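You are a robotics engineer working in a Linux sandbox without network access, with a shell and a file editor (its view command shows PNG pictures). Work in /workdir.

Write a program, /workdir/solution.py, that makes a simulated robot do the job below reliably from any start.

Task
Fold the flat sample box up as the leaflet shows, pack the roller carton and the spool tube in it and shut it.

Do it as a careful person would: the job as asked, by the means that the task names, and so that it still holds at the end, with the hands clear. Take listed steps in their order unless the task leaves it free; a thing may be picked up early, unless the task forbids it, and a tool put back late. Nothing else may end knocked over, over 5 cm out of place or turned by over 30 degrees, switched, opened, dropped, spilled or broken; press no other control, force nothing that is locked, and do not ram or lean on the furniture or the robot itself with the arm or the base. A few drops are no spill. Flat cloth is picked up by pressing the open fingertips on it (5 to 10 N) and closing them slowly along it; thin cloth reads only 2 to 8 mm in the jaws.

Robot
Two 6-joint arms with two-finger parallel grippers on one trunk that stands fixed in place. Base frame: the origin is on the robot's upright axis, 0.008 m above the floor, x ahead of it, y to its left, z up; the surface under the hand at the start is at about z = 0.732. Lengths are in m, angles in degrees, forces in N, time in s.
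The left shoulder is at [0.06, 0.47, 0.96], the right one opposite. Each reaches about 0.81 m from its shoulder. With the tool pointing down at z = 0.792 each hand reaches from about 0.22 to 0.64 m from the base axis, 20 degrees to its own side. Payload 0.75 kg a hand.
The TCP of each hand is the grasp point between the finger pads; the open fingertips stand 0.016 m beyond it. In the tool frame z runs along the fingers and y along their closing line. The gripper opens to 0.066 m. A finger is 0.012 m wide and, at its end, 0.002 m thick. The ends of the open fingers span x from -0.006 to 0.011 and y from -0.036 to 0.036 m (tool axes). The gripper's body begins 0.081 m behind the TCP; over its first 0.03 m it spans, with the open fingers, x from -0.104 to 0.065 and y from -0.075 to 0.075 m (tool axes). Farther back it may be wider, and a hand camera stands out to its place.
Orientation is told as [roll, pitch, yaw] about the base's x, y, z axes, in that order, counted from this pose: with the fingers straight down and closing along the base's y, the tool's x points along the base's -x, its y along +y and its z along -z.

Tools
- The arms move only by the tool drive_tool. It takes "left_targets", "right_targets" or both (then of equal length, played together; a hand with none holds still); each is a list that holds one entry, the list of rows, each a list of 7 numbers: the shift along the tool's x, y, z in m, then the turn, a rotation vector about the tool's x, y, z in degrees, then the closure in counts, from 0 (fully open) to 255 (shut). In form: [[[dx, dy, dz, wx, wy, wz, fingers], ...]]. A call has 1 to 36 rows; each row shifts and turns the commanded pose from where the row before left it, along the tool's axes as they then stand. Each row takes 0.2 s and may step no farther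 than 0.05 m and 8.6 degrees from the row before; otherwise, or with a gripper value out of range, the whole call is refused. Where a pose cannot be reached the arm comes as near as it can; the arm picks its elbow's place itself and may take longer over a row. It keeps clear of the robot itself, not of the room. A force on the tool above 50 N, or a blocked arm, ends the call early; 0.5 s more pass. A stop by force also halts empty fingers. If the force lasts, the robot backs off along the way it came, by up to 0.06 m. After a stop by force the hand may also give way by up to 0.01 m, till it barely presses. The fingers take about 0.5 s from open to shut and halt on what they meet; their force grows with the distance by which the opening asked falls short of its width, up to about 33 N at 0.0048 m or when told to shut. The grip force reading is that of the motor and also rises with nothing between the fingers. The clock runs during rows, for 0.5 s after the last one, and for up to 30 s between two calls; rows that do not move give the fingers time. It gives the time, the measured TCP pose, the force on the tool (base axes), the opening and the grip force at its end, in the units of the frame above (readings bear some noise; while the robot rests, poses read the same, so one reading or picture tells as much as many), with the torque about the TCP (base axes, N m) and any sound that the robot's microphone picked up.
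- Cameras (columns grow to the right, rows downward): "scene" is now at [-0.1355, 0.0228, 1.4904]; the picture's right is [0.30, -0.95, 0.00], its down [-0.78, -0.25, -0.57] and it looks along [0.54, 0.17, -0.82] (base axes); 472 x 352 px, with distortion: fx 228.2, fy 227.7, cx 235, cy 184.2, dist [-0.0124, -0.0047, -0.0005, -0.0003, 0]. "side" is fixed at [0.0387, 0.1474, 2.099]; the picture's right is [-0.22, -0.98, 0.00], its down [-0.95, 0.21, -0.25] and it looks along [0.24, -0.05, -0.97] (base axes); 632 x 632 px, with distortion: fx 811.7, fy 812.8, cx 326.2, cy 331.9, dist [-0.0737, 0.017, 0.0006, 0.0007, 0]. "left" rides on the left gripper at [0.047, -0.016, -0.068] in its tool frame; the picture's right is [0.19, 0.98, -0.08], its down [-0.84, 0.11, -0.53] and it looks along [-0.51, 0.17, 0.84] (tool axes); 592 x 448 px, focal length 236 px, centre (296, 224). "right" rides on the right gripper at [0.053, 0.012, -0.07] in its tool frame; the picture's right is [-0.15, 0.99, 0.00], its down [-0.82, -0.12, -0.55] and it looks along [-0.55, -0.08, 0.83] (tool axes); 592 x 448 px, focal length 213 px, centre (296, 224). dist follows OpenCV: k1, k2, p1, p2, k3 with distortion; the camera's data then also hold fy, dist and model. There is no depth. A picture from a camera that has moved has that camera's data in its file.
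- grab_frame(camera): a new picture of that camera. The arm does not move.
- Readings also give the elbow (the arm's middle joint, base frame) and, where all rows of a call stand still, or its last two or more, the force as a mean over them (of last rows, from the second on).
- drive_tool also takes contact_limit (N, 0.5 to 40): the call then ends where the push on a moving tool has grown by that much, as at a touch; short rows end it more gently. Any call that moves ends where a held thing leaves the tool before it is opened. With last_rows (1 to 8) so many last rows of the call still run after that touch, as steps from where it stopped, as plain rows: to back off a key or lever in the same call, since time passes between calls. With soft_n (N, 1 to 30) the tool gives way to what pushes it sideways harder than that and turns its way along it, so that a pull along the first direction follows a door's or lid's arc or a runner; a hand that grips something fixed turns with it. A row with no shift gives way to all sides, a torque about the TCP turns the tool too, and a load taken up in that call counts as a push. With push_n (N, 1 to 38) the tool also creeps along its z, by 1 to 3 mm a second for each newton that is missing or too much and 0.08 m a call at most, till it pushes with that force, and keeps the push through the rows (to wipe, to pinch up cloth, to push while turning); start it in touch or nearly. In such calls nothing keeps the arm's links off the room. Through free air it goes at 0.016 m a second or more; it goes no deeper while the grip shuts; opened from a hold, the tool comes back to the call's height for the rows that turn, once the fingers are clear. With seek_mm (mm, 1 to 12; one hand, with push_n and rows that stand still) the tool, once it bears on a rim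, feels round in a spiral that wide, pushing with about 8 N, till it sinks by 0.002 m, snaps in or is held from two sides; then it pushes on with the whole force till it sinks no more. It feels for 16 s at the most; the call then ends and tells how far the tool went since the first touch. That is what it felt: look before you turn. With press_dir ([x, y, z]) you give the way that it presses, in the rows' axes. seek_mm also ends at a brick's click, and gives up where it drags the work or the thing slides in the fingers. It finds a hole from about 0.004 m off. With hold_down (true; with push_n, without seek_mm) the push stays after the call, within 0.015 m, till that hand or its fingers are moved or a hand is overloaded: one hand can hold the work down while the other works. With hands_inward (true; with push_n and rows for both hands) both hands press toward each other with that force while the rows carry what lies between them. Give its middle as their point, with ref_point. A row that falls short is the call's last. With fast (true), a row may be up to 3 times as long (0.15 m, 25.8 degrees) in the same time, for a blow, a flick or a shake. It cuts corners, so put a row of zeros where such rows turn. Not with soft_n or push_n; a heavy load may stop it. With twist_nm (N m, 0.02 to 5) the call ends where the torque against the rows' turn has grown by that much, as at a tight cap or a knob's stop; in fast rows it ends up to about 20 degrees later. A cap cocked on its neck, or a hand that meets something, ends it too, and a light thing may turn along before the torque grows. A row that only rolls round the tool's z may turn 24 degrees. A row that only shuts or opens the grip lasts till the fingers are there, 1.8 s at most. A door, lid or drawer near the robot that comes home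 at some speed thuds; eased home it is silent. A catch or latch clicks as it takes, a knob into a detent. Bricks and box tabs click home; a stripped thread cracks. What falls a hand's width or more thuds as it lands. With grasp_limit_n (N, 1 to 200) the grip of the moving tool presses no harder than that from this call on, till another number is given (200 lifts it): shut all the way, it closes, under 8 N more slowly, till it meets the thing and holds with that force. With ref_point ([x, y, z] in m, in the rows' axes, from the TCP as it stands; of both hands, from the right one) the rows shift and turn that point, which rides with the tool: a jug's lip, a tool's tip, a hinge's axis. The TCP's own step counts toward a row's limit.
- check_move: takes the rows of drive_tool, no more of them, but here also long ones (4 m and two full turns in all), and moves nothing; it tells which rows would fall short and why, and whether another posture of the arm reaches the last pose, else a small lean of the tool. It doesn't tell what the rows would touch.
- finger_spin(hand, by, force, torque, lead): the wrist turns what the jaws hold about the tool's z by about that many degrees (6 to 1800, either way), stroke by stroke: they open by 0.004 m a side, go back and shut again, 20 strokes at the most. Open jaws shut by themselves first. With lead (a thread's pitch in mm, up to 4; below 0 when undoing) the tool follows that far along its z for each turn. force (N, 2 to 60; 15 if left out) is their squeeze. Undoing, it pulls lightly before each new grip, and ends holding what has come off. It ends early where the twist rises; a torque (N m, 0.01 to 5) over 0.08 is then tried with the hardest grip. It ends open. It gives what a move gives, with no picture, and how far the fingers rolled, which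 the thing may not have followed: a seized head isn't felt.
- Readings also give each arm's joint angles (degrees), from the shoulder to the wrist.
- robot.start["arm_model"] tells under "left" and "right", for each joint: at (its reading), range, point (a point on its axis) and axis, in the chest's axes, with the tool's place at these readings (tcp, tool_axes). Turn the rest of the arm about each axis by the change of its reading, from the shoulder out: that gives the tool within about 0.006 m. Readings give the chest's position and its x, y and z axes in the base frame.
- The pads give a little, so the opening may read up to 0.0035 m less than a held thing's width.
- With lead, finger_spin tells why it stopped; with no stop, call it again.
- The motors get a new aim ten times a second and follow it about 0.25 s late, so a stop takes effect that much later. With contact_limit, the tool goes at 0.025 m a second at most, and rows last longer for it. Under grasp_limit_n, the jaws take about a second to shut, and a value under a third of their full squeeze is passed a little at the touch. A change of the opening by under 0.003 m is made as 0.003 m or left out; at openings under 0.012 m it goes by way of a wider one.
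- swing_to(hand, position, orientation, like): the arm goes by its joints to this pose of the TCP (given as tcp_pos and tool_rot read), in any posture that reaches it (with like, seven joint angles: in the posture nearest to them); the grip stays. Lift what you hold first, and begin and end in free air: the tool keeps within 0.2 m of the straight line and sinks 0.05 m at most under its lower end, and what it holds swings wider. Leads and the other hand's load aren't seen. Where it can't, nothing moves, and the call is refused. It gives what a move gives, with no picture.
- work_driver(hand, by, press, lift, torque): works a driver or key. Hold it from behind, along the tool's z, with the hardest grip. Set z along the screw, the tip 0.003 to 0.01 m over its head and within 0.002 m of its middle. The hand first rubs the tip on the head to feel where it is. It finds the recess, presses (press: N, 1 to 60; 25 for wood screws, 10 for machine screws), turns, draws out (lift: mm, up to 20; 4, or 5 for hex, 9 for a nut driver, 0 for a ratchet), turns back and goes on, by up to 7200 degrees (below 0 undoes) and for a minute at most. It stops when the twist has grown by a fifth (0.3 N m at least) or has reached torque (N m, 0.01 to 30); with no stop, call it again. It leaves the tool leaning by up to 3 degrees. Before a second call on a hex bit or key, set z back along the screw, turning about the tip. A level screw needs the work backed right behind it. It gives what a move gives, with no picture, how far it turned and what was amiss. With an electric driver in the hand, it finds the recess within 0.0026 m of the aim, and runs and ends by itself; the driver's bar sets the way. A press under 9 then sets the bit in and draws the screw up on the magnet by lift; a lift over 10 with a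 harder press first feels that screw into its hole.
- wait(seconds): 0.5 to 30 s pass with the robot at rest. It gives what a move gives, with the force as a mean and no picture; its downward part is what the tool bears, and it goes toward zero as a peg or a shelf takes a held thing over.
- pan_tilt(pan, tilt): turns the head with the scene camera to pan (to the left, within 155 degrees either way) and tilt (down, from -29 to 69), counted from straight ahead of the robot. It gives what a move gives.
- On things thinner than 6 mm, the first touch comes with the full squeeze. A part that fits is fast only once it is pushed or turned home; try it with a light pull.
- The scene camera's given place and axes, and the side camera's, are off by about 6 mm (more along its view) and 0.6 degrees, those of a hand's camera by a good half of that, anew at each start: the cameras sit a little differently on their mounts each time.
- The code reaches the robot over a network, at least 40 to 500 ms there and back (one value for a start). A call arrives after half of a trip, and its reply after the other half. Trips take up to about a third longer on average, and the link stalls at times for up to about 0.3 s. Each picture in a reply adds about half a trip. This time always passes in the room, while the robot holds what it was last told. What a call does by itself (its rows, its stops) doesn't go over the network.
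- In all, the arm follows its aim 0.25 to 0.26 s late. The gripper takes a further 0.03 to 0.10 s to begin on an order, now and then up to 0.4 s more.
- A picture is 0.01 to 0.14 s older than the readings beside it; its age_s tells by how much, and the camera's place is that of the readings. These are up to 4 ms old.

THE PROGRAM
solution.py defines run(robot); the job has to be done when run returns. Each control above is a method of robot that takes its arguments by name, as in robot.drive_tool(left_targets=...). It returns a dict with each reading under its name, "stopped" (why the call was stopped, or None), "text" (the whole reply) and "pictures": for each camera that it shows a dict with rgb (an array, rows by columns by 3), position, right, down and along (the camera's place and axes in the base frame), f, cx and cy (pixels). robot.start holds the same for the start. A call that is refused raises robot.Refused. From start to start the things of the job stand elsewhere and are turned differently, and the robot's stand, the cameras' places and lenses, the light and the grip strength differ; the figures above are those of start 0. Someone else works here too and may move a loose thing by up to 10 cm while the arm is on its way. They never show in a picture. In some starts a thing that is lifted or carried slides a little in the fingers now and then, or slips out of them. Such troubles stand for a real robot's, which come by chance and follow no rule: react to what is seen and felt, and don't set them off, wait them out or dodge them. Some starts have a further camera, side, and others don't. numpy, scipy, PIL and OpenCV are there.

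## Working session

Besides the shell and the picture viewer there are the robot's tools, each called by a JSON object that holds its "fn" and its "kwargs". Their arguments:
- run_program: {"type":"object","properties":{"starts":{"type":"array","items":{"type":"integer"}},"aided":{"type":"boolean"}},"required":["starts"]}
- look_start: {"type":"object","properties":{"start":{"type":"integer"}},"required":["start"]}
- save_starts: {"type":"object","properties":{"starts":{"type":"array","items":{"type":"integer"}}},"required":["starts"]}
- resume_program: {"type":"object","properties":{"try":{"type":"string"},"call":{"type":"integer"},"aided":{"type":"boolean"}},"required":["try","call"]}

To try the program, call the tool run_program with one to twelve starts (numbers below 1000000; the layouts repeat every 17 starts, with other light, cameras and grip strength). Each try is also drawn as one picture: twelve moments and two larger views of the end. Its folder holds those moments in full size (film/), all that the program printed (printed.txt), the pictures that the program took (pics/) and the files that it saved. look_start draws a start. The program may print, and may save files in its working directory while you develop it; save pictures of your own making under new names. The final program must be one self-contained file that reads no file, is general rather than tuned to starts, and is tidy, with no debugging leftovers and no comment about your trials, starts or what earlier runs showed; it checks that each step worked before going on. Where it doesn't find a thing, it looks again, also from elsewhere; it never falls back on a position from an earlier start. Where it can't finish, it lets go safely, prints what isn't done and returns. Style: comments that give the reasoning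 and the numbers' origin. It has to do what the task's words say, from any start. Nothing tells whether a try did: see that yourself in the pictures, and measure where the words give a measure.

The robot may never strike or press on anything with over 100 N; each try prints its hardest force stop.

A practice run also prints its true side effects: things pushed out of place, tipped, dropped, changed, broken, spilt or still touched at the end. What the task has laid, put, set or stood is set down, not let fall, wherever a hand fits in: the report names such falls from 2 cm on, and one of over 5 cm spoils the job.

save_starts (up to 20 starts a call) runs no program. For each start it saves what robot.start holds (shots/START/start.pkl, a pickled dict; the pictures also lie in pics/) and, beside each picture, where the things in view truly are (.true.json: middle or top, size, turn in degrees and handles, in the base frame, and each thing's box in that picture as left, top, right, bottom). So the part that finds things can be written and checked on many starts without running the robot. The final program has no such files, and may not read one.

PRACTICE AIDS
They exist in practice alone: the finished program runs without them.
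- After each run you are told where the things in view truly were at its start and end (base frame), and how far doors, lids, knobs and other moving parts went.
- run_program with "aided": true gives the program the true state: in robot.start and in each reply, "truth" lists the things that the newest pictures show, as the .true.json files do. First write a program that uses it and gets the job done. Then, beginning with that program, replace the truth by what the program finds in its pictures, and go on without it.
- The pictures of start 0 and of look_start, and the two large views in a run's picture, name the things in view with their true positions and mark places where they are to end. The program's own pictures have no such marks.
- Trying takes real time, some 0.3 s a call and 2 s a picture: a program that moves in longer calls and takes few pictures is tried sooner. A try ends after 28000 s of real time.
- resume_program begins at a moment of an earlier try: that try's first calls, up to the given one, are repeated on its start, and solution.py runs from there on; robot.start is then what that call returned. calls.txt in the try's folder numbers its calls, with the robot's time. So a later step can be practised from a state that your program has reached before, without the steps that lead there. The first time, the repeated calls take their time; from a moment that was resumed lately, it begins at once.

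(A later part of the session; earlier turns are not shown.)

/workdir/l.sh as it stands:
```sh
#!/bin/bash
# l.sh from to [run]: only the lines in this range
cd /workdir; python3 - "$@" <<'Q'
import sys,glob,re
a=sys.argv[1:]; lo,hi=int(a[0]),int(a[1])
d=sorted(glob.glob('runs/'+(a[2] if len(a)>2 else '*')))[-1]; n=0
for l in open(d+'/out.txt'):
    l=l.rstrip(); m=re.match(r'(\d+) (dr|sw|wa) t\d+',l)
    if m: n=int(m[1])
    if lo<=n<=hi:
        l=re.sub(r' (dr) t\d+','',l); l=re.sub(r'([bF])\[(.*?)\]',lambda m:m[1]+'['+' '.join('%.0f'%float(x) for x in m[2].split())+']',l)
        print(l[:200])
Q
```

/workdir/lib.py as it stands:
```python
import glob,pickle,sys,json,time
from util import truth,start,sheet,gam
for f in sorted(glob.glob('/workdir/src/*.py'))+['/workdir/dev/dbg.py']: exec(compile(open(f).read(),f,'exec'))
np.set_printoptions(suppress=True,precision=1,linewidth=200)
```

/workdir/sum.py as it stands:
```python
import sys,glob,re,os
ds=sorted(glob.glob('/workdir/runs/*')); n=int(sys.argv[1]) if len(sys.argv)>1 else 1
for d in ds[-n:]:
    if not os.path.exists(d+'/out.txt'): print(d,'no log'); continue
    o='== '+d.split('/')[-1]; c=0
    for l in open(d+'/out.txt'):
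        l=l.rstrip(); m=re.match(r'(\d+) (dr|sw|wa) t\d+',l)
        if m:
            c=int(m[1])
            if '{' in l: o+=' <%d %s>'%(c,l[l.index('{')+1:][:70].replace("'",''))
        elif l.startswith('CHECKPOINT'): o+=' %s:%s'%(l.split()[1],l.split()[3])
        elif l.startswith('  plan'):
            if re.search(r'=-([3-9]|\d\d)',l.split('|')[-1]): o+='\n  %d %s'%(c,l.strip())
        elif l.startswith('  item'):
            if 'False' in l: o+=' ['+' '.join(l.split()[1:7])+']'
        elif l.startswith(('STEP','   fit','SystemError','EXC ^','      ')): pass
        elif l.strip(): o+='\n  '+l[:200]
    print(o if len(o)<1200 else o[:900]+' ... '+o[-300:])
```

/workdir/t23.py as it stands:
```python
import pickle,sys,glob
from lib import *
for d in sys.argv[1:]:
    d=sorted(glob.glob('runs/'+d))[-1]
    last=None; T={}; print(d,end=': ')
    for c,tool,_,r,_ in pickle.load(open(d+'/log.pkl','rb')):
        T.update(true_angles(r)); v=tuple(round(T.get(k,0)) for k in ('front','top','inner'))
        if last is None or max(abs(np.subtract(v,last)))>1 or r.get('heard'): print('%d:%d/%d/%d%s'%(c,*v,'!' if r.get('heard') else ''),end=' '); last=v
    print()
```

{"fn": "run_program", "kwargs": {"starts": [0,2,3,5,7,9], "aided": true}}

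```text
start 0: the program ran to its end; ended at 841 s after 364 calls; force stops 0; side effects: sample box left side is still touched; picture: runs/044_start0/film.png
truly, at the start (base frame, m): flat sample box middle [0.333, 0.059, 0.734], turned 159.0 degrees; roller carton middle [0.438, 0.299, 0.742], turned -99.0 degrees; flat sample box inside top [0.332, 0.057, 0.735], turned 159.0 degrees; spool tube middle [0.359, 0.321, 0.743], turned -82.0 degrees; flat sample box back wall middle [0.298, -0.033, 0.734], turned to -0.0 degrees (shut 90.0, open 0.0); flat sample box right back ear middle [0.195, 0.006, 0.734], turned to 0.0 degrees (shut 90.0, open 0.0); flat sample box right side middle [0.229, 0.098, 0.734], turned to 0.0 degrees (shut 90.0, open 0.0); flat sample box lid middle [0.265, -0.12, 0.734], turned to 0.0 degrees (shut 90.0, open 0.0); flat sample box left back ear middle [0.402, -0.072, 0.734], turned to 0.0 degrees (shut 90.0, open 0.0); flat sample box left side middle [0.436, 0.02, 0.734], turned to 0.0 degrees (shut 90.0, open 0.0); flat sample box front wall middle [0.367, 0.151, 0.734], turned to -0.0 degrees (shut 90.0, open 0.0); flat sample box right lid wing middle [0.17, -0.088, 0.734], turned to 0.0 degrees (shut 90.0, open 0.0); flat sample box right front ear middle [0.265, 0.191, 0.734], turned to -0.0 degrees (shut 90.0, open 0.0); flat sample box wall top middle [0.377, 0.176, 0.734], turned to -0.0 degrees (shut 90.0, open 0.0); flat sample box left lid wing middle [0.358, -0.159, 0.734], turned to 0.0 degrees (shut 90.0, open 0.0); flat sample box left front ear middle [0.471, 0.113, 0.734], turned to -0.0 degrees (shut 90.0, open 0.0)
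truly, at the end (base frame, m): flat sample box middle [0.406, 0.035, 0.734], turned -176.0 degrees; roller carton middle [0.459, 0.321, 0.742], turned 0.0 degrees; flat sample box inside top [0.406, 0.033, 0.735], turned -176.0 degrees; spool tube middle [0.338, 0.361, 0.743], turned -91.0 degrees; flat sample box left side middle [0.493, 0.041, 0.758], turned to 88.2 degrees (shut 90.0, open 0.0); flat sample box left back ear middle [0.472, -0.038, 0.758], turned to 75.6 degrees (shut 90.0, open 0.0); flat sample box left front ear middle [0.459, 0.117, 0.759], turned to 76.0 degrees (shut 90.0, open 0.0); flat sample box back wall middle [0.413, -0.063, 0.734], turned to -0.0 degrees (shut 90.0, open 0.0); flat sample box front wall middle [0.399, 0.132, 0.741], turned to 16.8 degrees (shut 90.0, open 0.0); flat sample box right back ear middle [0.34, -0.047, 0.766], turned to 75.4 degrees (shut 90.0, open 0.0); flat sample box left lid wing middle [0.519, -0.152, 0.734], turned to 0.9 degrees (shut 90.0, open 0.0); flat sample box wall top middle [0.397, 0.157, 0.75], turned to 27.2 degrees (shut 90.0, open 0.0); flat sample box right side middle [0.311, 0.028, 0.756], turned to 68.5 degrees (shut 90.0, open 0.0); flat sample box lid middle [0.419, -0.156, 0.734], turned to 0.0 degrees (shut 90.0, open 0.0); flat sample box right front ear middle [0.331, 0.108, 0.766], turned to 75.2 degrees (shut 90.0, open 0.0); flat sample box inner wall middle [0.396, 0.177, 0.769], turned to -0.3 degrees (shut 90.0, open 0.0)
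truly, parts that move: flat sample box back wall turns from 90 (shut) to 0 (open) degrees: -0 at the start, -0.8 to 3.7 on the way, -0 at the end; flat sample box right back ear turns from 90 (shut) to 0 (open) degrees: 0 at the start, 0 to 129.8 on the way, 75.4 at the end; flat sample box right side turns from 90 (shut) to 0 (open) degrees: 0 at the start, 0 to 123 on the way, 68.5 at the end; flat sample box lid turns from 90 (shut) to 0 (open) degrees: 0 at the start, -0.2 to 1.7 on the way, 0 at the end; flat sample box left back ear turns from 90 (shut) to 0 (open) degrees: 0 at the start, -0.5 to 129.8 on the way, 75.6 at the end; flat sample box left side turns from 90 (shut) to 0 (open) degrees: 0 at the start, 0 to 129.1 on the way, 88.2 at the end; flat sample box front wall turns from 90 (shut) to 0 (open) degrees: -0 at the start, -0.3 to 90.7 on the way, 16.8 at the end; flat sample box right lid wing turns from 90 (shut) to 0 (open) degrees: 0 at the start, 0 to 0.4 on the way, 0.4 at the end
EXC

start 2: the program ran to its end; ended at 1083 s after 456 calls; force stops 0; side effects: sample box lid is still touched; picture: runs/044_start2/film.png
truly, at the start (base frame, m): flat sample box middle [0.258, -0.182, 0.736], turned 142.0 degrees; roller carton middle [0.405, 0.094, 0.744], turned -62.0 degrees; flat sample box inside top [0.257, -0.184, 0.737], turned 142.0 degrees; spool tube middle [0.468, -0.046, 0.745], turned -165.0 degrees; flat sample box inner wall middle [0.352, -0.062, 0.736], turned to 0.0 degrees (shut 90.0, open 0.0); leaflet middle [0.506, -0.478, 0.867], turned -134.0 degrees; flat sample box wall top middle [0.336, -0.084, 0.736], turned to -0.0 degrees (shut 90.0, open 0.0); flat sample box right front ear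 middle [0.233, -0.035, 0.736], turned to -0.0 degrees (shut 90.0, open 0.0); flat sample box front wall middle [0.319, -0.105, 0.736], turned to -0.0 degrees (shut 90.0, open 0.0); flat sample box left front ear middle [0.407, -0.172, 0.736], turned to -0.0 degrees (shut 90.0, open 0.0); flat sample box left side middle [0.345, -0.251, 0.736], turned to 0.0 degrees (shut 90.0, open 0.0); flat sample box right side middle [0.171, -0.114, 0.736], turned to 0.0 degrees (shut 90.0, open 0.0); flat sample box left back ear middle [0.284, -0.327, 0.736], turned to 0.0 degrees (shut 90.0, open 0.0); flat sample box left lid wing middle [0.217, -0.397, 0.736], turned to 0.0 degrees (shut 90.0, open 0.0); flat sample box back wall middle [0.197, -0.26, 0.736], turned to -0.0 degrees (shut 90.0, open 0.0); flat sample box lid middle [0.14, -0.333, 0.736], turned to 0.0 degrees (shut 90.0, open 0.0)
truly, at the end (base frame, m): flat sample box middle [0.4, 0.032, 0.736], turned 163.0 degrees; roller carton middle [0.401, 0.046, 0.747], turned -18.0 degrees; flat sample box inside top [0.399, 0.03, 0.737], turned 163.0 degrees; spool tube middle [0.386, -0.004, 0.748], turned -19.0 degrees; flat sample box lid middle [0.398, 0.025, 0.803], turned to 73.2 degrees (shut 90.0, open 0.0); flat sample box left lid wing middle [0.494, 0.0, 0.801], turned to 9.2 degrees (shut 90.0, open 0.0); flat sample box left back ear middle [0.437, -0.053, 0.76], turned to 89.8 degrees (shut 90.0, open 0.0); flat sample box left side middle [0.483, 0.007, 0.76], turned to 88.5 degrees (shut 90.0, open 0.0); flat sample box back wall middle [0.378, -0.039, 0.76], turned to 90.4 degrees (shut 90.0, open 0.0); flat sample box lid flap middle [0.421, 0.103, 0.811], turned to 52.3 degrees (shut 90.0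, open 0.0); flat sample box right lid wing middle [0.303, 0.057, 0.801], turned to 9.2 degrees (shut 90.0, open 0.0); flat sample box wall top middle [0.42, 0.1, 0.784], turned to 78.1 degrees (shut 90.0, open 0.0); flat sample box left front ear middle [0.476, 0.083, 0.76], turned to 89.9 degrees (shut 90.0, open 0.0); flat sample box inner wall middle [0.419, 0.096, 0.761], turned to 100.9 degrees (shut 90.0, open 0.0); flat sample box front wall middle [0.421, 0.103, 0.76], turned to 89.5 degrees (shut 90.0, open 0.0); flat sample box right side middle [0.316, 0.057, 0.76], turned to 88.5 degrees (shut 90.0, open 0.0)
truly, parts that move: flat sample box inner wall turns from 90 (shut) to 0 (open) degrees: 0 at the start, 0 to 110.5 on the way, 100.9 at the end; flat sample box wall top turns from 90 (shut) to 0 (open) degrees: -0 at the start, -0.1 to 97.7 on the way, 78.1 at the end; flat sample box right front ear turns from 90 (shut) to 0 (open) degrees: -0 at the start, -0 to 129.6 on the way, 89.9 at the end; flat sample box front wall turns from 90 (shut) to 0 (open) degrees: -0 at the start, -0.7 to 90.7 on the way, 89.5 at the end; flat sample box left front ear turns from 90 (shut) to 0 (open) degrees: -0 at the start, -0.2 to 129.4 on the way, 89.9 at the end; flat sample box left side turns from 90 (shut) to 0 (open) degrees: 0 at the start, 0 to 123.1 on the way, 88.5 at the end; flat sample box right side turns from 90 (shut) to 0 (open) degrees: 0 at the start, 0 to 118.5 on the way, 88.5 at the end; flat sample box left back ear turns from 90 (shut) to 0 (open) degrees: 0 at the start, -0.8 to 129.5 on the way, 89.8 at the end
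EXC

start 3: the program ran to its end; ended at 895 s after 374 calls; force stops 1, the hardest at 50 N; side effects: sample carton is still touched; picture: runs/044_start3/film.png
truly, at the start (base frame, m): flat sample box middle [0.3, -0.12, 0.751], turned -163.0 degrees; roller carton middle [0.47, 0.259, 0.76], turned -135.0 degrees; flat sample box inside top [0.301, -0.121, 0.753], turned -163.0 degrees; spool tube middle [0.257, 0.238, 0.761], turned 149.0 degrees; flat sample box left side middle [0.406, -0.088, 0.751], turned to 0.0 degrees (shut 90.0, open 0.0); flat sample box front wall middle [0.272, -0.025, 0.751], turned to -0.0 degrees (shut 90.0, open 0.0); flat sample box left front ear middle [0.378, 0.008, 0.751], turned to -0.0 degrees (shut 90.0, open 0.0); flat sample box wall top middle [0.264, 0.001, 0.751], turned to -0.0 degrees (shut 90.0, open 0.0); flat sample box back wall middle [0.328, -0.214, 0.751], turned to -0.0 degrees (shut 90.0, open 0.0); flat sample box left back ear middle [0.434, -0.182, 0.751], turned to 0.0 degrees (shut 90.0, open 0.0); flat sample box inner wall middle [0.257, 0.027, 0.751], turned to 0.0 degrees (shut 90.0, open 0.0); flat sample box right side middle [0.194, -0.151, 0.751], turned to 0.0 degrees (shut 90.0, open 0.0); flat sample box right front ear middle [0.166, -0.055, 0.751], turned to -0.0 degrees (shut 90.0, open 0.0); flat sample box right back ear middle [0.222, -0.245, 0.751], turned to 0.0 degrees (shut 90.0, open 0.0); flat sample box lid middle [0.354, -0.303, 0.751], turned to 0.0 degrees (shut 90.0, open 0.0); flat sample box left lid wing middle [0.451, -0.277, 0.751], turned to 0.0 degrees (shut 90.0, open 0.0)
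truly, at the end (base frame, m): flat sample box middle [0.387, -0.005, 0.751], turned 178.0 degrees; roller carton middle [0.416, 0.093, 0.825], turned -50.0 degrees; flat sample box inside top [0.387, -0.006, 0.753], turned 178.0 degrees; spool tube middle [0.322, 0.298, 0.761], turned -149.0 degrees; flat sample box wall top middle [0.389, 0.066, 0.8], turned to 76.1 degrees (shut 90.0, open 0.0); flat sample box front wall middle [0.389, 0.07, 0.775], turned to 89.6 degrees (shut 90.0, open 0.0); flat sample box inner wall middle [0.389, 0.063, 0.777], turned to 102.8 degrees (shut 90.0, open 0.0); flat sample box left front ear middle [0.447, 0.065, 0.776], turned to 89.9 degrees (shut 90.0, open 0.0); flat sample box right front ear middle [0.331, 0.068, 0.776], turned to 89.9 degrees (shut 90.0, open 0.0); flat sample box left side middle [0.475, -0.007, 0.775], turned to 88.4 degrees (shut 90.0, open 0.0); flat sample box right side middle [0.3, -0.002, 0.775], turned to 88.4 degrees (shut 90.0, open 0.0); flat sample box left back ear middle [0.446, -0.081, 0.776], turned to 80.5 degrees (shut 90.0, open 0.0); flat sample box right back ear middle [0.325, -0.078, 0.776], turned to 80.5 degrees (shut 90.0, open 0.0); flat sample box back wall middle [0.385, -0.1, 0.761], turned to 25.4 degrees (shut 90.0, open 0.0); flat sample box lid flap middle [0.382, -0.201, 0.899], turned to 55.6 degrees (shut 90.0, open 0.0); flat sample box right lid wing middle [0.292, -0.152, 0.838], turned to 58.1 degrees (shut 90.0, open 0.0)
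truly, parts that move: flat sample box left side turns from 90 (shut) to 0 (open) degrees: 0 at the start, 0 to 125.3 on the way, 88.4 at the end; flat sample box front wall turns from 90 (shut) to 0 (open) degrees: -0 at the start, -1.1 to 90.7 on the way, 89.6 at the end; flat sample box left front ear turns from 90 (shut) to 0 (open) degrees: -0 at the start, -0.1 to 130 on the way, 89.9 at the end; flat sample box wall top turns from 90 (shut) to 0 (open) degrees: -0 at the start, -0.2 to 97.1 on the way, 76.1 at the end; flat sample box back wall turns from 90 (shut) to 0 (open) degrees: -0 at the start, -2 to 81.3 on the way, 25.4 at the end; flat sample box left back ear turns from 90 (shut) to 0 (open) degrees: 0 at the start, -0.9 to 131 on the way, 80.5 at the end; flat sample box inner wall turns from 90 (shut) to 0 (open) degrees: 0 at the start, 0 to 111.8 on the way, 102.8 at the end; flat sample box right side turns from 90 (shut) to 0 (open) degrees: 0 at the start, 0 to 123.1 on the way, 88.4 at the end
EXC

start 5: the program ran to its end; ended at 946 s after 404 calls; force stops 0; side effects: none; picture: runs/044_start5/film.png
truly, at the start (base frame, m): flat sample box middle [0.332, -0.153, 0.734], turned 119.0 degrees; roller carton middle [0.582, 0.022, 0.743], turned 58.0 degrees; flat sample box inside top [0.331, -0.154, 0.736], turned 119.0 degrees; spool tube middle [0.365, 0.123, 0.744], turned -128.0 degrees; leaflet middle [0.507, -0.358, 0.866], turned -133.0 degrees; flat sample box left side middle [0.385, -0.25, 0.734], turned to 0.0 degrees (shut 90.0, open 0.0); flat sample box left back ear middle [0.3, -0.297, 0.734], turned to 0.0 degrees (shut 90.0, open 0.0); flat sample box left front ear middle [0.473,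 -0.202, 0.734], turned to -0.0 degrees (shut 90.0, open 0.0); flat sample box back wall middle [0.246, -0.2, 0.734], turned to -0.0 degrees (shut 90.0, open 0.0); flat sample box left lid wing middle [0.21, -0.334, 0.734], turned to 0.0 degrees (shut 90.0, open 0.0); flat sample box front wall middle [0.418, -0.105, 0.734], turned to -0.0 degrees (shut 90.0, open 0.0); flat sample box wall top middle [0.442, -0.092, 0.734], turned to -0.0 degrees (shut 90.0, open 0.0); flat sample box right front ear middle [0.366, -0.008, 0.734], turned to -0.0 degrees (shut 90.0, open 0.0); flat sample box right side middle [0.279, -0.056, 0.734], turned to 0.0 degrees (shut 90.0, open 0.0); flat sample box inner wall middle [0.466, -0.079, 0.734], turned to 0.0 degrees (shut 90.0, open 0.0); flat sample box lid middle [0.164, -0.245, 0.734], turned to 0.0 degrees (shut 90.0, open 0.0)
truly, at the end (base frame, m): flat sample box middle [0.385, 0.001, 0.734], turned 175.0 degrees; roller carton middle [0.383, 0.016, 0.746], turned -5.0 degrees; flat sample box inside top [0.385, -0.001, 0.736], turned 175.0 degrees; spool tube middle [0.364, -0.036, 0.747], turned -6.0 degrees; flat sample box right back ear middle [0.317, -0.07, 0.759], turned to 77.5 degrees (shut 90.0, open 0.0); flat sample box back wall middle [0.376, -0.096, 0.742], turned to 18.7 degrees (shut 90.0, open 0.0); flat sample box left back ear middle [0.439, -0.081, 0.759], turned to 77.2 degrees (shut 90.0, open 0.0); flat sample box right side middle [0.298, 0.009, 0.759], turned to 88.5 degrees (shut 90.0, open 0.0); flat sample box left side middle [0.472, -0.007, 0.759], turned to 88.4 degrees (shut 90.0, open 0.0); flat sample box wall top middle [0.392, 0.071, 0.783], turned to 75.2 degrees (shut 90.0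, open 0.0); flat sample box inner wall middle [0.392, 0.068, 0.76], turned to 103.7 degrees (shut 90.0, open 0.0); flat sample box front wall middle [0.392, 0.075, 0.759], turned to 89.6 degrees (shut 90.0, open 0.0); flat sample box right front ear middle [0.334, 0.077, 0.759], turned to 89.7 degrees (shut 90.0, open 0.0); flat sample box lid middle [0.369, -0.17, 0.796], turned to 22.8 degrees (shut 90.0, open 0.0); flat sample box left front ear middle [0.45, 0.066, 0.759], turned to 89.9 degrees (shut 90.0, open 0.0); flat sample box right lid wing middle [0.278, -0.153, 0.809], turned to 57.9 degrees (shut 90.0, open 0.0)
truly, parts that move: flat sample box left side turns from 90 (shut) to 0 (open) degrees: 0 at the start, 0 to 130.4 on the way, 88.4 at the end; flat sample box left back ear turns from 90 (shut) to 0 (open) degrees: 0 at the start, -0.9 to 130.1 on the way, 77.2 at the end; flat sample box left front ear turns from 90 (shut) to 0 (open) degrees: -0 at the start, -0.6 to 129.3 on the way, 89.9 at the end; flat sample box back wall turns from 90 (shut) to 0 (open) degrees: -0 at the start, -2.4 to 81.5 on the way, 18.7 at the end; flat sample box left lid wing turns from 90 (shut) to 0 (open) degrees: 0 at the start, -0.7 to 101.8 on the way, 58.6 at the end; flat sample box front wall turns from 90 (shut) to 0 (open) degrees: -0 at the start, -0.9 to 90.7 on the way, 89.6 at the end; flat sample box wall top turns from 90 (shut) to 0 (open) degrees: -0 at the start, -0.1 to 97.5 on the way, 75.2 at the end; flat sample box right front ear turns from 90 (shut) to 0 (open) degrees: -0 at the start, -0 to 129.3 on the way, 89.7 at the end
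EXC

start 7: the program ran to its end; ended at 1208 s after 477 calls; force stops 0; side effects: none; picture: runs/044_start7/film.png
truly, at the start (base frame, m): flat sample box middle [0.479, -0.097, 0.737], turned 176.0 degrees; roller carton middle [0.63, 0.241, 0.746], turned -93.0 degrees; flat sample box inside top [0.478, -0.099, 0.739], turned 176.0 degrees; spool tube middle [0.461, 0.215, 0.747], turned -34.0 degrees; flat sample box right back ear middle [0.362, -0.187, 0.737], turned to 0.0 degrees (shut 90.0, open 0.0); flat sample box right side middle [0.368, -0.09, 0.737], turned to 0.0 degrees (shut 90.0, open 0.0); flat sample box right lid wing middle [0.365, -0.284, 0.737], turned to 0.0 degrees (shut 90.0, open 0.0); flat sample box right front ear middle [0.375, 0.01, 0.737], turned to -0.0 degrees (shut 90.0, open 0.0); flat sample box back wall middle [0.472, -0.195, 0.737], turned to -0.0 degrees (shut 90.0, open 0.0); flat sample box lid middle [0.465, -0.288, 0.737], turned to 0.0 degrees (shut 90.0, open 0.0); flat sample box front wall middle [0.485, 0.001, 0.737], turned to -0.0 degrees (shut 90.0, open 0.0); flat sample box wall top middle [0.487, 0.028, 0.737], turned to -0.0 degrees (shut 90.0, open 0.0); flat sample box inner wall middle [0.489, 0.055, 0.737], turned to 0.0 degrees (shut 90.0, open 0.0); flat sample box left back ear middle [0.582, -0.202, 0.737], turned to 0.0 degrees (shut 90.0, open 0.0); flat sample box left side middle [0.589, -0.105, 0.737], turned to 0.0 degrees (shut 90.0, open 0.0); flat sample box lid flap middle [0.459, -0.376, 0.737], turned to 0.0 degrees (shut 90.0, open 0.0)
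truly, at the end (base frame, m): flat sample box middle [0.362, 0.011, 0.737], turned 164.0 degrees; roller carton middle [0.365, 0.031, 0.749], turned -16.0 degrees; flat sample box inside top [0.362, 0.009, 0.739], turned 164.0 degrees; spool tube middle [0.356, -0.023, 0.75], turned -16.0 degrees; flat sample box right back ear middle [0.285, -0.041, 0.761], turned to 89.6 degrees (shut 90.0, open 0.0); flat sample box back wall middle [0.342, -0.06, 0.761], turned to 89.8 degrees (shut 90.0, open 0.0); flat sample box left back ear middle [0.4, -0.074, 0.761], turned to 89.6 degrees (shut 90.0, open 0.0); flat sample box lid middle [0.361, 0.006, 0.784], turned to 90.7 degrees (shut 90.0, open 0.0); flat sample box right lid wing middle [0.282, 0.032, 0.766], turned to 87.7 degrees (shut 90.0, open 0.0); flat sample box right side middle [0.279, 0.035, 0.761], turned to 89.2 degrees (shut 90.0, open 0.0); flat sample box left lid wing middle [0.441, -0.014, 0.766], turned to 87.7 degrees (shut 90.0, open 0.0); flat sample box right front ear middle [0.326, 0.095, 0.762], turned to 89.6 degrees (shut 90.0, open 0.0); flat sample box left side middle [0.446, -0.013, 0.761], turned to 89.2 degrees (shut 90.0, open 0.0); flat sample box wall top middle [0.382, 0.079, 0.786], turned to 83.4 degrees (shut 90.0, open 0.0)
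truly, parts that move: flat sample box right back ear turns from 90 (shut) to 0 (open) degrees: 0 at the start, 0 to 130.1 on the way, 89.6 at the end; flat sample box right side turns from 90 (shut) to 0 (open) degrees: 0 at the start, 0 to 128.7 on the way, 89.2 at the end; flat sample box right lid wing turns from 90 (shut) to 0 (open) degrees: 0 at the start, -0.3 to 103.4 on the way, 87.7 at the end; flat sample box right front ear turns from 90 (shut) to 0 (open) degrees: -0 at the start, -0 to 129.7 on the way, 89.6 at the end; flat sample box back wall turns from 90 (shut) to 0 (open) degrees: -0 at the start, -1.2 to 90.5 on the way, 89.8 at the end; flat sample box lid turns from 90 (shut) to 0 (open) degrees: 0 at the start, -0.2 to 90.7 on the way, 90.7 at the end; flat sample box front wall turns from 90 (shut) to 0 (open) degrees: -0 at the start, -1.8 to 90.6 on the way, 89.4 at the end; flat sample box wall top turns from 90 (shut) to 0 (open) degrees: -0 at the start, -0.1 to 97.6 on the way, 83.4 at the end
DONE

start 9: the program ran to its end; ended at 1184 s after 464 calls; force stops 0; side effects: none; picture: runs/044_start9/film.png
truly, at the start (base frame, m): flat sample box middle [0.461, -0.133, 0.743], turned 167.0 degrees; roller carton middle [0.554, 0.09, 0.752], turned -32.0 degrees; flat sample box inside top [0.46, -0.134, 0.745], turned 167.0 degrees; spool tube middle [0.265, -0.004, 0.753], turned 107.0 degrees; flat sample box lid middle [0.419, -0.319, 0.743], turned to 0.0 degrees (shut 90.0, open 0.0); flat sample box back wall middle [0.439, -0.229, 0.743], turned to -0.0 degrees (shut 90.0, open 0.0); flat sample box right lid wing middle [0.32, -0.3, 0.743], turned to 0.0 degrees (shut 90.0, open 0.0); flat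 sample box right back ear middle [0.332, -0.204, 0.743], turned to 0.0 degrees (shut 90.0, open 0.0); flat sample box left lid wing middle [0.516, -0.344, 0.743], turned to 0.0 degrees (shut 90.0, open 0.0); flat sample box lid flap middle [0.399, -0.406, 0.743], turned to 0.0 degrees (shut 90.0, open 0.0); flat sample box left back ear middle [0.547, -0.252, 0.743], turned to 0.0 degrees (shut 90.0, open 0.0); flat sample box right front ear middle [0.375, -0.011, 0.743], turned to -0.0 degrees (shut 90.0, open 0.0); flat sample box right side middle [0.353, -0.108, 0.743], turned to 0.0 degrees (shut 90.0, open 0.0); flat sample box left side middle [0.569, -0.157, 0.743], turned to 0.0 degrees (shut 90.0, open 0.0); flat sample box inner wall middle [0.494, 0.016, 0.743], turned to 0.0 degrees (shut 90.0, open 0.0); flat sample box wall top middle [0.488, -0.01, 0.743], turned to -0.0 degrees (shut 90.0, open 0.0)
truly, at the end (base frame, m): flat sample box middle [0.366, 0.009, 0.743], turned 161.0 degrees; roller carton middle [0.367, 0.027, 0.755], turned 162.0 degrees; flat sample box inside top [0.365, 0.007, 0.745], turned 161.0 degrees; spool tube middle [0.349, -0.043, 0.756], turned 162.0 degrees; flat sample box right back ear middle [0.286, -0.04, 0.768], turned to 89.6 degrees (shut 90.0, open 0.0); flat sample box back wall middle [0.342, -0.062, 0.767], turned to 90.0 degrees (shut 90.0, open 0.0); flat sample box left back ear middle [0.4, -0.078, 0.768], turned to 89.6 degrees (shut 90.0, open 0.0); flat sample box lid middle [0.364, 0.004, 0.789], turned to 92.1 degrees (shut 90.0, open 0.0); flat sample box right lid wing middle [0.286, 0.032, 0.77], turned to 87.7 degrees (shut 90.0, open 0.0); flat sample box right side middle [0.283, 0.036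, 0.767], turned to 89.4 degrees (shut 90.0, open 0.0); flat sample box left lid wing middle [0.443, -0.02, 0.77], turned to 87.7 degrees (shut 90.0, open 0.0); flat sample box right front ear middle [0.334, 0.094, 0.768], turned to 89.6 degrees (shut 90.0, open 0.0); flat sample box left side middle [0.448, -0.019, 0.767], turned to 89.4 degrees (shut 90.0, open 0.0); flat sample box wall top middle [0.388, 0.076, 0.792], turned to 80.0 degrees (shut 90.0, open 0.0)
truly, parts that move: flat sample box lid turns from 90 (shut) to 0 (open) degrees: 0 at the start, -0.4 to 92.1 on the way, 92.1 at the end; flat sample box back wall turns from 90 (shut) to 0 (open) degrees: -0 at the start, -1.7 to 90.5 on the way, 90 at the end; flat sample box right lid wing turns from 90 (shut) to 0 (open) degrees: 0 at the start, 0 to 107 on the way, 87.7 at the end; flat sample box right back ear turns from 90 (shut) to 0 (open) degrees: 0 at the start, 0 to 130.1 on the way, 89.6 at the end; flat sample box left lid wing turns from 90 (shut) to 0 (open) degrees: 0 at the start, -0.2 to 100 on the way, 87.7 at the end; flat sample box lid flap turns from 90 (shut) to 0 (open) degrees: 0 at the start, -12.7 to 105.6 on the way, 88.1 at the end; flat sample box left back ear turns from 90 (shut) to 0 (open) degrees: 0 at the start, 0 to 129.1 on the way, 89.6 at the end; flat sample box right front ear turns from 90 (shut) to 0 (open) degrees: -0 at the start, -0 to 130.1 on the way, 89.6 at the end
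DONE
```

```bash
cd /workdir && python3 sum.py 6
```

```text
== 044_start0 1:18 2:43 3:135 4:213 5:241 6:269 7:289
  MISHAP 342 the front stays at 22 degrees @ lock_front>roll_front>require
  MISHAP 364 there is no room to roll the front wall @ lock_front>roll_front>choose
== 044_start2 1:18
  MISHAP 25 stopped in row 4 (left hand): the held thing left the tool; the commanded pose is now the measured one @ make_room>set_aside>carry>move>drive <26 stopped: "stopped in row 5 (left hand): the force on the tool change> 2:59 3:141 4:230 5:258 6:286 7:306 <323 heard: click, click}> 8:338 9:365 10:404 11:420 12:435
  MISHAP 456 the box is not where it was @ shut>tuck_flap>look
== 044_start3 1:18 2:51 3:121 4:176 5:205 6:233 7:253 <271 heard: click, click}> <275 stopped: stopped in row 2 (left hand): the force on the tool passed>
  MISHAP 275 stopped in row 2 (left hand): the force on the tool passed its limit at 50 N (the readings are from after the stop); the commanded pose is now the mea @ lock_front>roll_front>withdraw>move> 8:290 9:316 10:365 <374 left hand out of reach, approached as far as the arm can: row 25 (r>
  MISHAP 374 row 25 (row 25: joint 6 at its end (1 is at the shoulder); short by 0.009 m and 5.0 degrees) @ pack>carry>move>drive
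== 044_start5 1:18 2:31 3:114 4:168 5:196 6:225 7:246 <263 heard: click, click}> 8:278
  283 plan raise the back right 1 -20 | wrist=10 leaflet=-24 0s
  MISHAP 283 there is no room to raise the back @ raise_back>choose
  294 plan raise the back right 1 -20 | wrist=8 leaflet=-5 0s
  294 plan move the right hand right 0 0 | leaflet=-5 0s 9:315 10:365 11:381
  MISHAP 404 stopped in row 4 (right hand): the held thing left the tool; the commanded pose is now the measured one @ pack>carry>move>drive
== 044_start7 1:18 2:31 3:120
  150 plan take a side left 1 side- 1 0 0 | deck=-11 3s 4:194 5:223 6:251 7:271 <288 heard: click, click}> 8:303 9:329 10:383 11:399 12:414
  MISHAP 450 the lid stays at 83 degrees @ shut>require 13:474
  DONE 1
== 044_start9 1:18 2:43 3:124 4:180 5:209 6:237 7:257 <275 heard: click, click}> 8:290 9:316 10:371 11:387 12:402
  MISHAP 437 the lid stays at 83 degrees @ shut>require 13:461
  DONE 1
```

```bash
cd /workdir && ./l.sh 270 345 044_start0 | cut -c1-260; python3 t23.py 044_start0 044_start2 044_start3 044_start5 044_start7 044_start9
```

```text
270 L b[-51 450 245] e[-1.9 -1.4 -0.6] F[2 -1 1] w65.9
271 R b[93 -23 66] e[1.0 0.2 -0.4] F[1 1 1] w33.7
   fit right 0.91 [0.0 -0.3 0.7] -0.1
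273 R b[92 -23 10] e[-0.5 0.3 -1.0] F[-4 -4 2] w33.7
274 R b[87 -24 14] e[0.8 -0.7 -0.8] F[6 4 -2] w1.8  side+=88
  plan raise the front wall left 1 60 0 | other hand=7 0s
275 L b[63 172 44] e[-0.3 0.1 -0.3] F[-2 1 1] w55.8
   fit left 0.98 [-0.3 -1.6 -0.4] -0.8
   fit right 0.89 [0.2 -0.8 -0.7] -0.5
278 L b[62 172 24] e[-1.4 -0.0 -0.2] F[-2 2 2] w55.8 R b[86 -26 27] e[-0.1 -1.3 -1.6] F[6 4 -3] w1.8 box [362 11 750] 3 t6
279 L b[62 138 24] e[-1.2 1.2 -0.4] F[-3 1 2] w55.8
280 L b[62 136 24] e[-1.9 -1.4 -0.4] F[-3 2 2] w56.2 R b[86 -27 9] e[0.4 -4.4 -4.9] F[-0 1 17] w1.9 box [362 10 734] 3 t0 front=7 inner=4 top=5
281 L b[63 29 70] e[-0.5 -3.5 1.6] F[-2 6 6] w35.8 R b[86 -28 9] e[0.4 -5.2 -5.3] F[-3 -5 16] w1.9  front=91 fe+=92 fe-=110 inner=12 side+=91 top=52
282 L b[64 106 73] e[1.1 0.0 -0.1] F[0 -2 1] w35.6 R b[86 -28 9] e[-0.1 -5.0 -4.9] F[-3 -3 7] w1.9  front=48 fe+=87 fe-=75 inner=2 top=26
283 L b[64 141 109] e[0.4 -0.4 0.1] F[4 -2 -2] w35.6
284 R b[86 -53 65] e[-0.4 -0.0 -1.4] F[5 3 -2] w39.8  fe+=76 side+=76
285 R b[-181 -302 243] e[-0.1 -0.4 -2.5] F[2 2 0] w63.8
286 L b[1 96 220] e[-0.6 -0.4 -1.8] F[0 0 -2] w65.5
   fit left 0.80 [0.9 0.8 0.3] -0.2 inner=6(2) top=21(26)
   fit scene 0.83 [0.4 0.3 0.3] -0.3 inner=6(2) top=22(26)
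   fit left 0.80 [0.8 -0.0 0.3] -0.3
   fit scene 0.83 [0.5 0.1 0.2] -0.4
   fit left 0.65 [0.6 0.1 0.3] -0.2 front=58(48) inner=10(2)
   fit scene 0.68 [0.4 -0.1 0.2] -0.3 front=57(48) inner=11(2)
   fit left 0.56 [0.3 -0.1 0.2] -0.1 front=10(48) inner=6(2) top=22(26)
   fit scene 0.66 [0.4 -0.2 0.2] -0.3 front=11(48) inner=6(2) top=22(26)
   fit left 0.59 [0.5 0.0 0.3] -0.2 front=90(48) top=16(26)
   fit scene 0.69 [0.4 0.5 0.3] -0.4 front=91(48) top=16(26)
   fit left 0.79 [0.9 -0.0 0.3] -0.3 inner=6(2)
   fit scene 0.83 [0.5 0.1 0.3] -0.4
   fit left 0.80 [0.8 0.0 0.3] -0.3 inner=6(2)
   fit scene 0.83 [0.5 0.1 0.3] -0.4
   fit left 0.70 [1.0 0.3 0.3] -0.2 side-=36(72)
   fit scene 0.73 [0.6 0.3 0.3] -0.4 side-=37(72)
   fit left 0.64 [0.9 0.7 0.3] -0.3 fe-=83(75) side-=117(72)
   fit scene 0.90 [0.3 0.4 0.3] -0.4 fe-=83(75) side-=117(72)
   fit left 0.78 [0.8 0.1 0.3] -0.3 fe-=65(75) inner=6(2)
   fit scene 0.84 [0.5 0.1 0.3] -0.4 fe-=66(75)
   fit left 0.84 [0.8 0.3 0.3] -0.3 fe-=90(75) inner=6(2)
   fit scene 0.84 [0.5 0.3 0.2] -0.4 fe-=90(75) inner=6(2)
   fit left 0.77 [0.8 0.0 0.3] -0.3 fe-=38(75) inner=6(2)
   fit scene 0.84 [0.4 0.2 0.3] -0.4 fe-=36(75) inner=6(2)
289 wa t667
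CHECKPOINT 7 044_start0 289 t667
STEP 7 roll the front wall over into its slots
  plan take a side right 1 side+ -1 -20 -30 | other hand=10 card=4 0s
290 L b[-64 453 246] e[-2.0 -0.6 0.3] F[2 0 1] w65.5
291 R b[92 -24 66] e[-0.0 -1.4 -0.1] F[-4 -3 0] w34.9
   fit right 0.85 [1.0 -0.4 0.3] -0.5 inner=6(2) top=22(26)
293 R b[91 -24 11] e[-0.5 -0.9 0.1] F[-4 -4 2] w34.9
294 R b[90 -24 16] e[3.1 -1.3 1.5] F[5 4 -2] w2.0 box [366 9 736] 2 t1 front=35 fe+=81 side+=87
295 R b[130 -52 14] e[-1.9 3.0 0.1] F[-5 -3 2] w1.9 box [407 -19 735] 4 t1
296 R b[84 -22 11] e[-2.9 1.5 -3.1] F[-3 -0 9] w1.9
  plan roll the front wall left -1 | wrist=3 0s
297 L b[-80 142 70] e[-2.5 0.5 -0.7] F[-1 2 1] w65.5
   fit right 0.43 [0.9 -4.7 0.3] 0.5 front=46(35) inner=6(1) top=22(26)
   fit left 0.58 [0.6 -3.2 0.2] -0.2 front=45(35) inner=6(1)
   fit scene 0.87 [0.2 -0.8 0.2] -0.2 fe+=77(83) inner=7(1) top=21(26)
301 L b[-80 31 37] e[-4.2 3.3 -6.8] F[-0 2 1] w65.5  front=24 fe+=78
302 L b[-74 30 45] e[-7.0 2.6 -8.4] F[-1 0 -4] w44.8  side-=82
303 L b[-50 69 15] e[0.4 4.1 -4.6] F[1 -1 0] w38.8  fe-=78 side-=72
304 L b[-50 69 15] e[0.3 4.1 -4.6] F[1 -1 1] w38.8
305 L b[-52 67 23] e[-1.9 -7.0 1.9] F[4 -8 -3] w4.1 box [406 -22 738] 4 t3 front=19 fe-=94 side-=69
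306 R b[86 -25 14] e[-0.4 -1.8 -0.1] F[7 4 5] w1.9  back=4 front=16
307 L b[-51 71 13] e[-0.4 -3.1 -0.9] F[1 -1 11] w5.8 box [405 -23 734] 2 t0 back=0 fe-=89 side+=90 side-=72
308 L b[-47 77 4] e[3.7 2.3 -10.2] F[4 -4 12] w6.7  fe-=84 side-=82
309 L b[-46 77 3] e[3.9 2.5 -11.5] F[6 -6 17] w6.5  front=12
310 L b[-46 77 2] e[3.9 2.6 -11.6] F[6 -7 20] w6.6
311 L b[-46 77 2] e[3.9 2.8 -11.6] F[5 -5 10] w6.8
312 L b[-50 74 10] e[0.5 7.2 -5.8] F[-3 6 1] w33.2  fe-=75 side-=72
313 L b[-49 68 24] e[1.3 -6.1 2.8] F[4 -7 -4] w2.5 box [405 -23 739] 2 t4 back=4 front=16 fe-=91
314 R b[85 -28 14] e[-1.3 -4.7 -0.5] F[0 0 8] w2.0
315 L b[-50 72 12] e[0.4 -1.9 -2.3] F[2 -2 9] w5.5 box [404 -22 735] 2 t1 back=0
316 L b[-48 75 6] e[2.9 0.8 -7.6] F[5 -5 12] w5.9  fe-=86 side-=78
317 L b[-47 77 3] e[3.5 2.8 -11.3] F[5 -5 18] w6.2  front=12 side-=82
318 L b[-47 77 3] e[3.3 2.9 -11.4] F[5 -5 18] w6.2
319 L b[-47 77 3] e[3.0 3.0 -11.4] F[4 -4 9] w6.2
320 L b[-51 73 9] e[-1.0 5.8 -6.4] F[-3 5 1] w31.4  fe-=77 side-=72
321 L b[-51 68 22] e[-1.0 -6.7 0.9] F[5 -8 -4] w2.2 box [403 -23 740] 2 t4 back=4 front=16 fe-=92
322 R b[83 -28 14] e[-3.3 -4.9 -0.4] F[-2 -2 9] w2.0
323 L b[-52 72 9] e[-1.1 -2.3 -5.0] F[1 -1 8] w5.2 box [402 -22 735] 2 t1 back=0 front=19
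324 L b[-50 76 4] e[0.7 1.3 -10.1] F[2 -1 13] w6.1  fe+=81 fe-=86 side-=78
325 L b[-50 76 3] e[0.9 1.2 -11.4] F[4 -5 19] w5.9  front=13
326 L b[-50 76 2] e[0.8 1.2 -11.8] F[4 -5 21] w5.9
327 L b[-50 76 2] e[0.5 1.4 -11.8] F[2 -2 11] w6.0
328 L b[-51 73 8] e[-0.5 6.0 -7.3] F[-3 6 1] w31.9  fe-=76 side-=72
329 L b[-51 69 22] e[-0.4 -5.5 0.7] F[5 -9 -4] w2.0 box [402 -23 741] 2 t4 back=4 fe-=90 side-=69
330 R b[82 -28 14] e[-3.8 -4.9 -0.5] F[-4 -2 8] w2.0
331 L b[-51 74 8] e[-0.9 -0.7 -6.1] F[1 -1 7] w5.2 box [402 -22 735] 2 t1 back=0 front=19 side-=72
332 L b[-50 76 4] e[0.2 2.1 -9.7] F[2 -1 13] w5.6  fe-=86 side-=76
333 L b[-50 77 3] e[0.3 2.5 -10.9] F[3 -1 20] w5.5  front=13 fe+=78
334 L b[-50 77 3] e[0.2 2.4 -11.5] F[2 -2 20] w5.6
335 L b[-50 77 2] e[0.2 2.5 -11.6] F[2 -3 15] w5.6
336 L b[-51 74 9] e[-1.0 6.8 -6.7] F[-3 5 1] w31.9  fe-=75 side-=72
337 L b[-50 54 82] e[0.7 1.2 -1.9] F[-1 -0 -2] w28.9  side-=68
338 R b[85 -53 65] e[-0.4 0.0 -1.0] F[5 2 -2] w29.9  front=24 side+=76
339 R b[-218 -269 245] e[1.3 -0.3 -0.4] F[-2 -2 -1] w63.8
340 L b[-58 61 209] e[-0.3 2.1 -1.7] F[2 -4 0] w65.6
   fit left 0.60 [2.6 2.1 0.3] -0.6 front=37(24) inner=52(-0) side+=80(76) top=57(27)
   fit scene 0.74 [1.6 0.7 0.2] -0.9 front=36(24) inner=53(-0) top=57(27)
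   fit left 0.84 [3.3 1.3 0.2] -0.6 inner=42(-0) top=-7(27)
   fit scene 0.85 [2.8 1.0 0.1] -0.8 inner=41(-0) top=-7(27)
   fit left 0.85 [1.6 0.8 0.2] -0.5 inner=40(-0) top=-8(27)
   fit scene 0.84 [1.2 0.4 0.2] -0.7 inner=39(-0) top=-7(27)
   fit left 0.86 [1.4 0.8 0.2] -0.5 inner=40(-0) top=-8(27)
   fit scene 0.85 [1.1 0.4 0.2] -0.7 inner=39(-0) top=-7(27)
   fit left 0.66 [2.5 0.4 0.2] -0.6 fe-=79(75) inner=40(-0) side-=23(68) top=-7(27)
   fit scene 0.71 [1.4 -0.1 0.2] -0.8 fe-=80(75) inner=39(-0) side-=22(68) top=-7(27)
   fit left 0.69 [2.4 0.6 0.2] -0.6 inner=40(-0) side-=112(68) top=-7(27)
   fit scene 0.95 [1.6 0.1 0.2] -0.8 inner=40(-0) side-=112(68) top=-7(27)
   fit left 0.83 [1.6 0.6 0.2] -0.5 fe-=68(75) inner=39(-0) top=-8(27)
   fit scene 0.85 [1.2 0.2 0.2] -0.7 fe-=68(75) inner=39(-0) top=-7(27)
   fit left 0.88 [1.5 0.9 0.2] -0.5 fe-=89(75) inner=40(-0) top=-8(27)
   fit scene 0.85 [1.1 0.4 0.2] -0.7 fe-=89(75) inner=39(-0) top=-8(27)
   fit left 0.84 [1.6 0.6 0.3] -0.5 fe-=36(75) inner=39(-0) top=-8(27)
   fit scene 0.84 [1.1 0.3 0.2] -0.7 fe-=31(75) inner=39(-0) top=-7(27)
MISHAP 342 the front stays at 22 degrees @ lock_front>roll_front>require
343 L b[-80 76 271] e[0.2 0.3 -3.3] F[0 -0 -2] w65.6
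344 sw t789 L b[-81 78 283] e[-1.5 2.3 8.2] F[-2 3 -2] w65.6
345 sw t791 L b[-104 487 244] e[-24.2 411.6 -50.9] F[2 -0 -0] w65.6
runs/044_start0: 1:0/0/0 280:7/5/4 281:91/52/12 282:48/26/2 294:35/26/1 301:24/27/0 305:19/27/0 306:16/27/0 307:14/27/0 309:12/27/0 313:16/27/0 316:18/27/0 317:12/27/0 321:16/27/0 323:19/27/0 325:13/27/0 329:15/27/0 331:19/27/0 333:13/27/0 334:11/27/0 336:13/27/0 338:24/27/0 352:16/27/0 354:24/27/0 362:18/27/0 
runs/044_start2: 1:0/0/0 297:8/4/4 298:91/53/12 299:48/26/2 311:46/26/1 317:91/66/12 318:90/69/10 319:90/98/42 321:90/70/110 323:90/80/100! 336:89/91/88 356:90/78/101 
runs/044_start3: 1:0/0/0 244:8/5/4 245:91/51/12 246:48/25/2 258:46/25/1 264:91/67/12 265:91/69/10 266:89/97/44 267:89/97/47 268:90/68/112 270:90/74/106 271:90/80/101! 273:90/84/97 288:89/90/89 307:90/76/103 
runs/044_start5: 1:0/0/0 237:6/4/4 238:91/53/12 239:48/26/2 251:46/26/1 257:91/68/12 258:90/69/9 259:90/98/46 261:90/70/110 263:90/80/101! 268:90/80/99 276:90/90/89 306:90/75/104 
runs/044_start7: 1:0/0/0 203:-2/0/1 204:0/0/0 262:7/5/4 263:91/49/12 264:48/24/2 282:91/65/12 283:90/67/10 284:90/98/41 285:90/98/44 286:90/69/111 288:90/80/100! 301:90/88/91 320:89/83/96 
runs/044_start9: 1:0/0/0 248:8/4/4 249:91/53/12 250:49/26/2 262:46/26/1 269:91/67/12 270:90/68/9 271:90/98/45 273:90/69/111 275:90/81/100! 280:90/81/98 288:89/90/90 307:90/80/99 
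```

```bash
cd /workdir && cat l.sh; echo 'n() { /workdir/l.sh "$@" | grep -v "^   fit" | cut -c1-230; }; n "$@"' > m.sh; chmod +x m.sh; ./m.sh 19 34 044_start2; echo; ./m.sh 385 405 044_start5; echo; ./m.sh 366 375 044_start3; echo; ./m.sh 268 276 044_start3
```

```text
#!/bin/bash
# l.sh from to [run]: only the lines in this range
cd /workdir; python3 - "$@" <<'Q'
import sys,glob,re
a=sys.argv[1:]; lo,hi=int(a[0]),int(a[1])
d=sorted(glob.glob('runs/'+(a[2] if len(a)>2 else '*')))[-1]; n=0
for l in open(d+'/out.txt'):
    l=l.rstrip(); m=re.match(r'(\d+) (dr|sw|wa) t\d+',l)
    if m: n=int(m[1])
    if lo<=n<=hi:
        l=re.sub(r' (dr) t\d+','',l); l=re.sub(r'([bF])\[(.*?)\]',lambda m:m[1]+'['+' '.join('%.0f'%float(x) for x in m[2].split())+']',l)
        print(l[:200])
Q
19 L b[49 257 94] e[-0.1 -1.2 0.1] F[-6 1 0] w47.0
  item 20 spool left True 0.71 1.00 [-0.4 -7.5] 0
21 L b[80 237 38] e[1.4 1.9 -0.6] F[-8 2 0] w47.0
  item 22 spool left True 0.62 1.00 [-0.9 -8.1] 1
23 L b[80 235 9] e[1.7 0.7 -1.9] F[-1 0 1] w47.0
24 L b[80 234 5] e[1.5 -0.4 -5.2] F[-1 0 2] w29.0
25 L b[78 234 36] e[-0.3 -0.1 -7.0] F[0 1 0] w1.3 LEFT 4
MISHAP 25 stopped in row 4 (left hand): the held thing left the tool; the commanded pose is now the measured one @ make_room>set_aside>carry>move>drive
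26 L b[78 234 22] e[0.2 -0.3 14.8] F[6 -1 -1] w0.0   {'stopped': "stopped in row 5 (left hand): the force on the tool changed by as much as was asked; the commanded pose now lies on the row's line, as
27 L b[61 248 100] e[3.6 -1.5 12.7] F[8 -2 -1] w24.0
28 sw t55 L b[51 251 127] e[-6.7 1.8 39.4] F[-0 -0 -2] w24.0
29 sw t57 L b[-382 527 240] e[-439.3 277.6 81.0] F[3 1 -0] w24.0
30 L b[-56 64 187] e[-0.2 -0.7 0.5] F[-5 2 -0] w64.0
  plan carry the spool tube left (-1, 37, 0, 0) 2 0 | reach=11 1s
33 L b[46 277 80] e[-1.0 1.8 -2.0] F[-1 0 1] w47.0
  item 34 spool left True 0.78 1.00 [1.7 -8.6] -0
  plan carry the spool tube left (-1, 0, -22, 0) 0 0 | reach=8 1s

385 L b[134 270 36] e[1.0 1.0 1.2] F[-4 1 1] w47.9
  item 386 spool left True 0.60 0.82 [5.1 -10.5] -1
387 L b[143 260 11] e[4.7 -1.4 4.2] F[1 -0 2] w47.9
388 L b[143 259 10] e[4.1 -2.3 3.5] F[1 -0 1] w23.9
389 L b[138 261 68] e[-0.9 -0.2 -3.0] F[0 -0 -4] w23.7
390 L b[1 -40 73] e[-2.1 -0.5 -0.7] F[-5 7 -1] w23.7
391 L b[2 -41 13] e[-1.6 -1.8 3.4] F[-4 5 7] w23.7
392 L b[-15 -39 82] e[0.6 -0.1 0.4] F[5 -6 -2] w33.8
393 L b[-7 59 237] e[0.1 1.0 -0.3] F[5 -4 1] w65.7
  item 396 spool left True 0.56 0.82 [-0.5 1.7] 0
  plan carry the spool tube right (1, 15, 12, 0) 0 0 | roller carton=9 card=12 0s
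397 L b[-149 443 244] e[-0.3 -2.4 -0.8] F[2 -0 1] w65.7
398 R b[4 -58 94] e[-4.3 -0.2 -2.3] F[-2 -3 0] w47.7
  item 399 spool right True 0.66 0.96 [0.4 0.5] 0
400 R b[-16 -42 38] e[-2.2 -1.2 -1.3] F[0 0 1] w47.7
  item 401 spool right True 0.71 1.00 [1.2 -0.7] 1
402 R b[-15 -42 10] e[-2.0 0.0 -1.1] F[-3 -4 1] w47.7
403 R b[-15 -40 10] e[-1.4 1.8 -0.9] F[-2 -2 1] w26.5
404 R b[-14 -40 46] e[-1.1 1.8 -28.8] F[1 2 0] w4.2 LEFT 4
MISHAP 404 stopped in row 4 (right hand): the held thing left the tool; the commanded pose is now the measured one @ pack>carry>move>drive
EXC ^^^^^^^^^
SystemError: mishap


366 R b[-177 -304 229] e[0.8 -1.0 -1.4] F[1 2 0] w65.5
367 L b[104 322 91] e[-0.4 0.8 -0.7] F[4 -1 -1] w64.0
  item 368 rolle left True 0.78 1.02 [-3.6 3.7] 0
369 L b[107 324 34] e[-0.1 1.4 1.4] F[1 0 1] w64.0
  item 370 rolle left True 0.78 1.00 [-3.7 4.0] 0
371 L b[107 324 6] e[0.0 0.7 1.3] F[1 0 2] w64.0
372 L b[106 324 4] e[-0.9 0.9 -0.4] F[-1 0 2] w45.8
373 L b[106 325 64] e[-1.7 1.8 -4.0] F[1 0 -5] w45.8
374 L b[26 99 70] e[29.5 85.4 -1.8] F[-2 4 -3] w45.8   {'left hand out of reach, approached as far as the arm can': 'row 25 (row 25: joint 6 at its end (1 is at the shoulder); short by 0.009 m and 5.0
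MISHAP 374 row 25 (row 25: joint 6 at its end (1 is at the shoulder); short by 0.009 m and 5.0 degrees) @ pack>carry>move>drive
EXC ^^^^^^^^^
SystemError: mishap


268 L b[-54 71 22] e[-3.7 -3.1 1.5] F[2 -7 -1] w10.4 box [422 -41 751] 7 t0 inner=112 top=68
269 R b[87 -26 11] e[1.2 -3.0 -3.6] F[8 5 3] w1.9
270 L b[-54 71 22] e[-4.1 -3.6 7.5] F[-3 5 22] w11.0  inner=106 top=74
271 L b[-54 70 21] e[-4.0 -4.0 6.5] F[-2 3 29] w11.2  inner=101 top=80 {'heard': 'click, click'}
272 L b[-54 70 19] e[-3.8 -3.8 5.1] F[-2 3 35] w11.2
273 L b[-55 72 6] e[-4.9 -2.6 -7.9] F[1 -2 26] w12.9  inner=97 top=84
274 L b[-55 72 6] e[-4.9 -2.5 -8.2] F[1 -4 16] w12.7
275 L b[-55 74 4] e[-5.0 14.6 -78.4] F[1 -3 2] w23.2   {'stopped': 'stopped in row 2 (left hand): the force on the tool passed its limit at 50 N (the readings are from after the stop); the commanded p
MISHAP 275 stopped in row 2 (left hand): the force on the tool passed its limit at 50 N (the readings are from after the stop); the commanded pose is now the mea @ lock_front>roll_front>withdraw>move>
276 L b[-54 57 81] e[1.2 -2.6 8.4] F[-2 6 0] w46.9 box [423 -45 751] 7 t0
```

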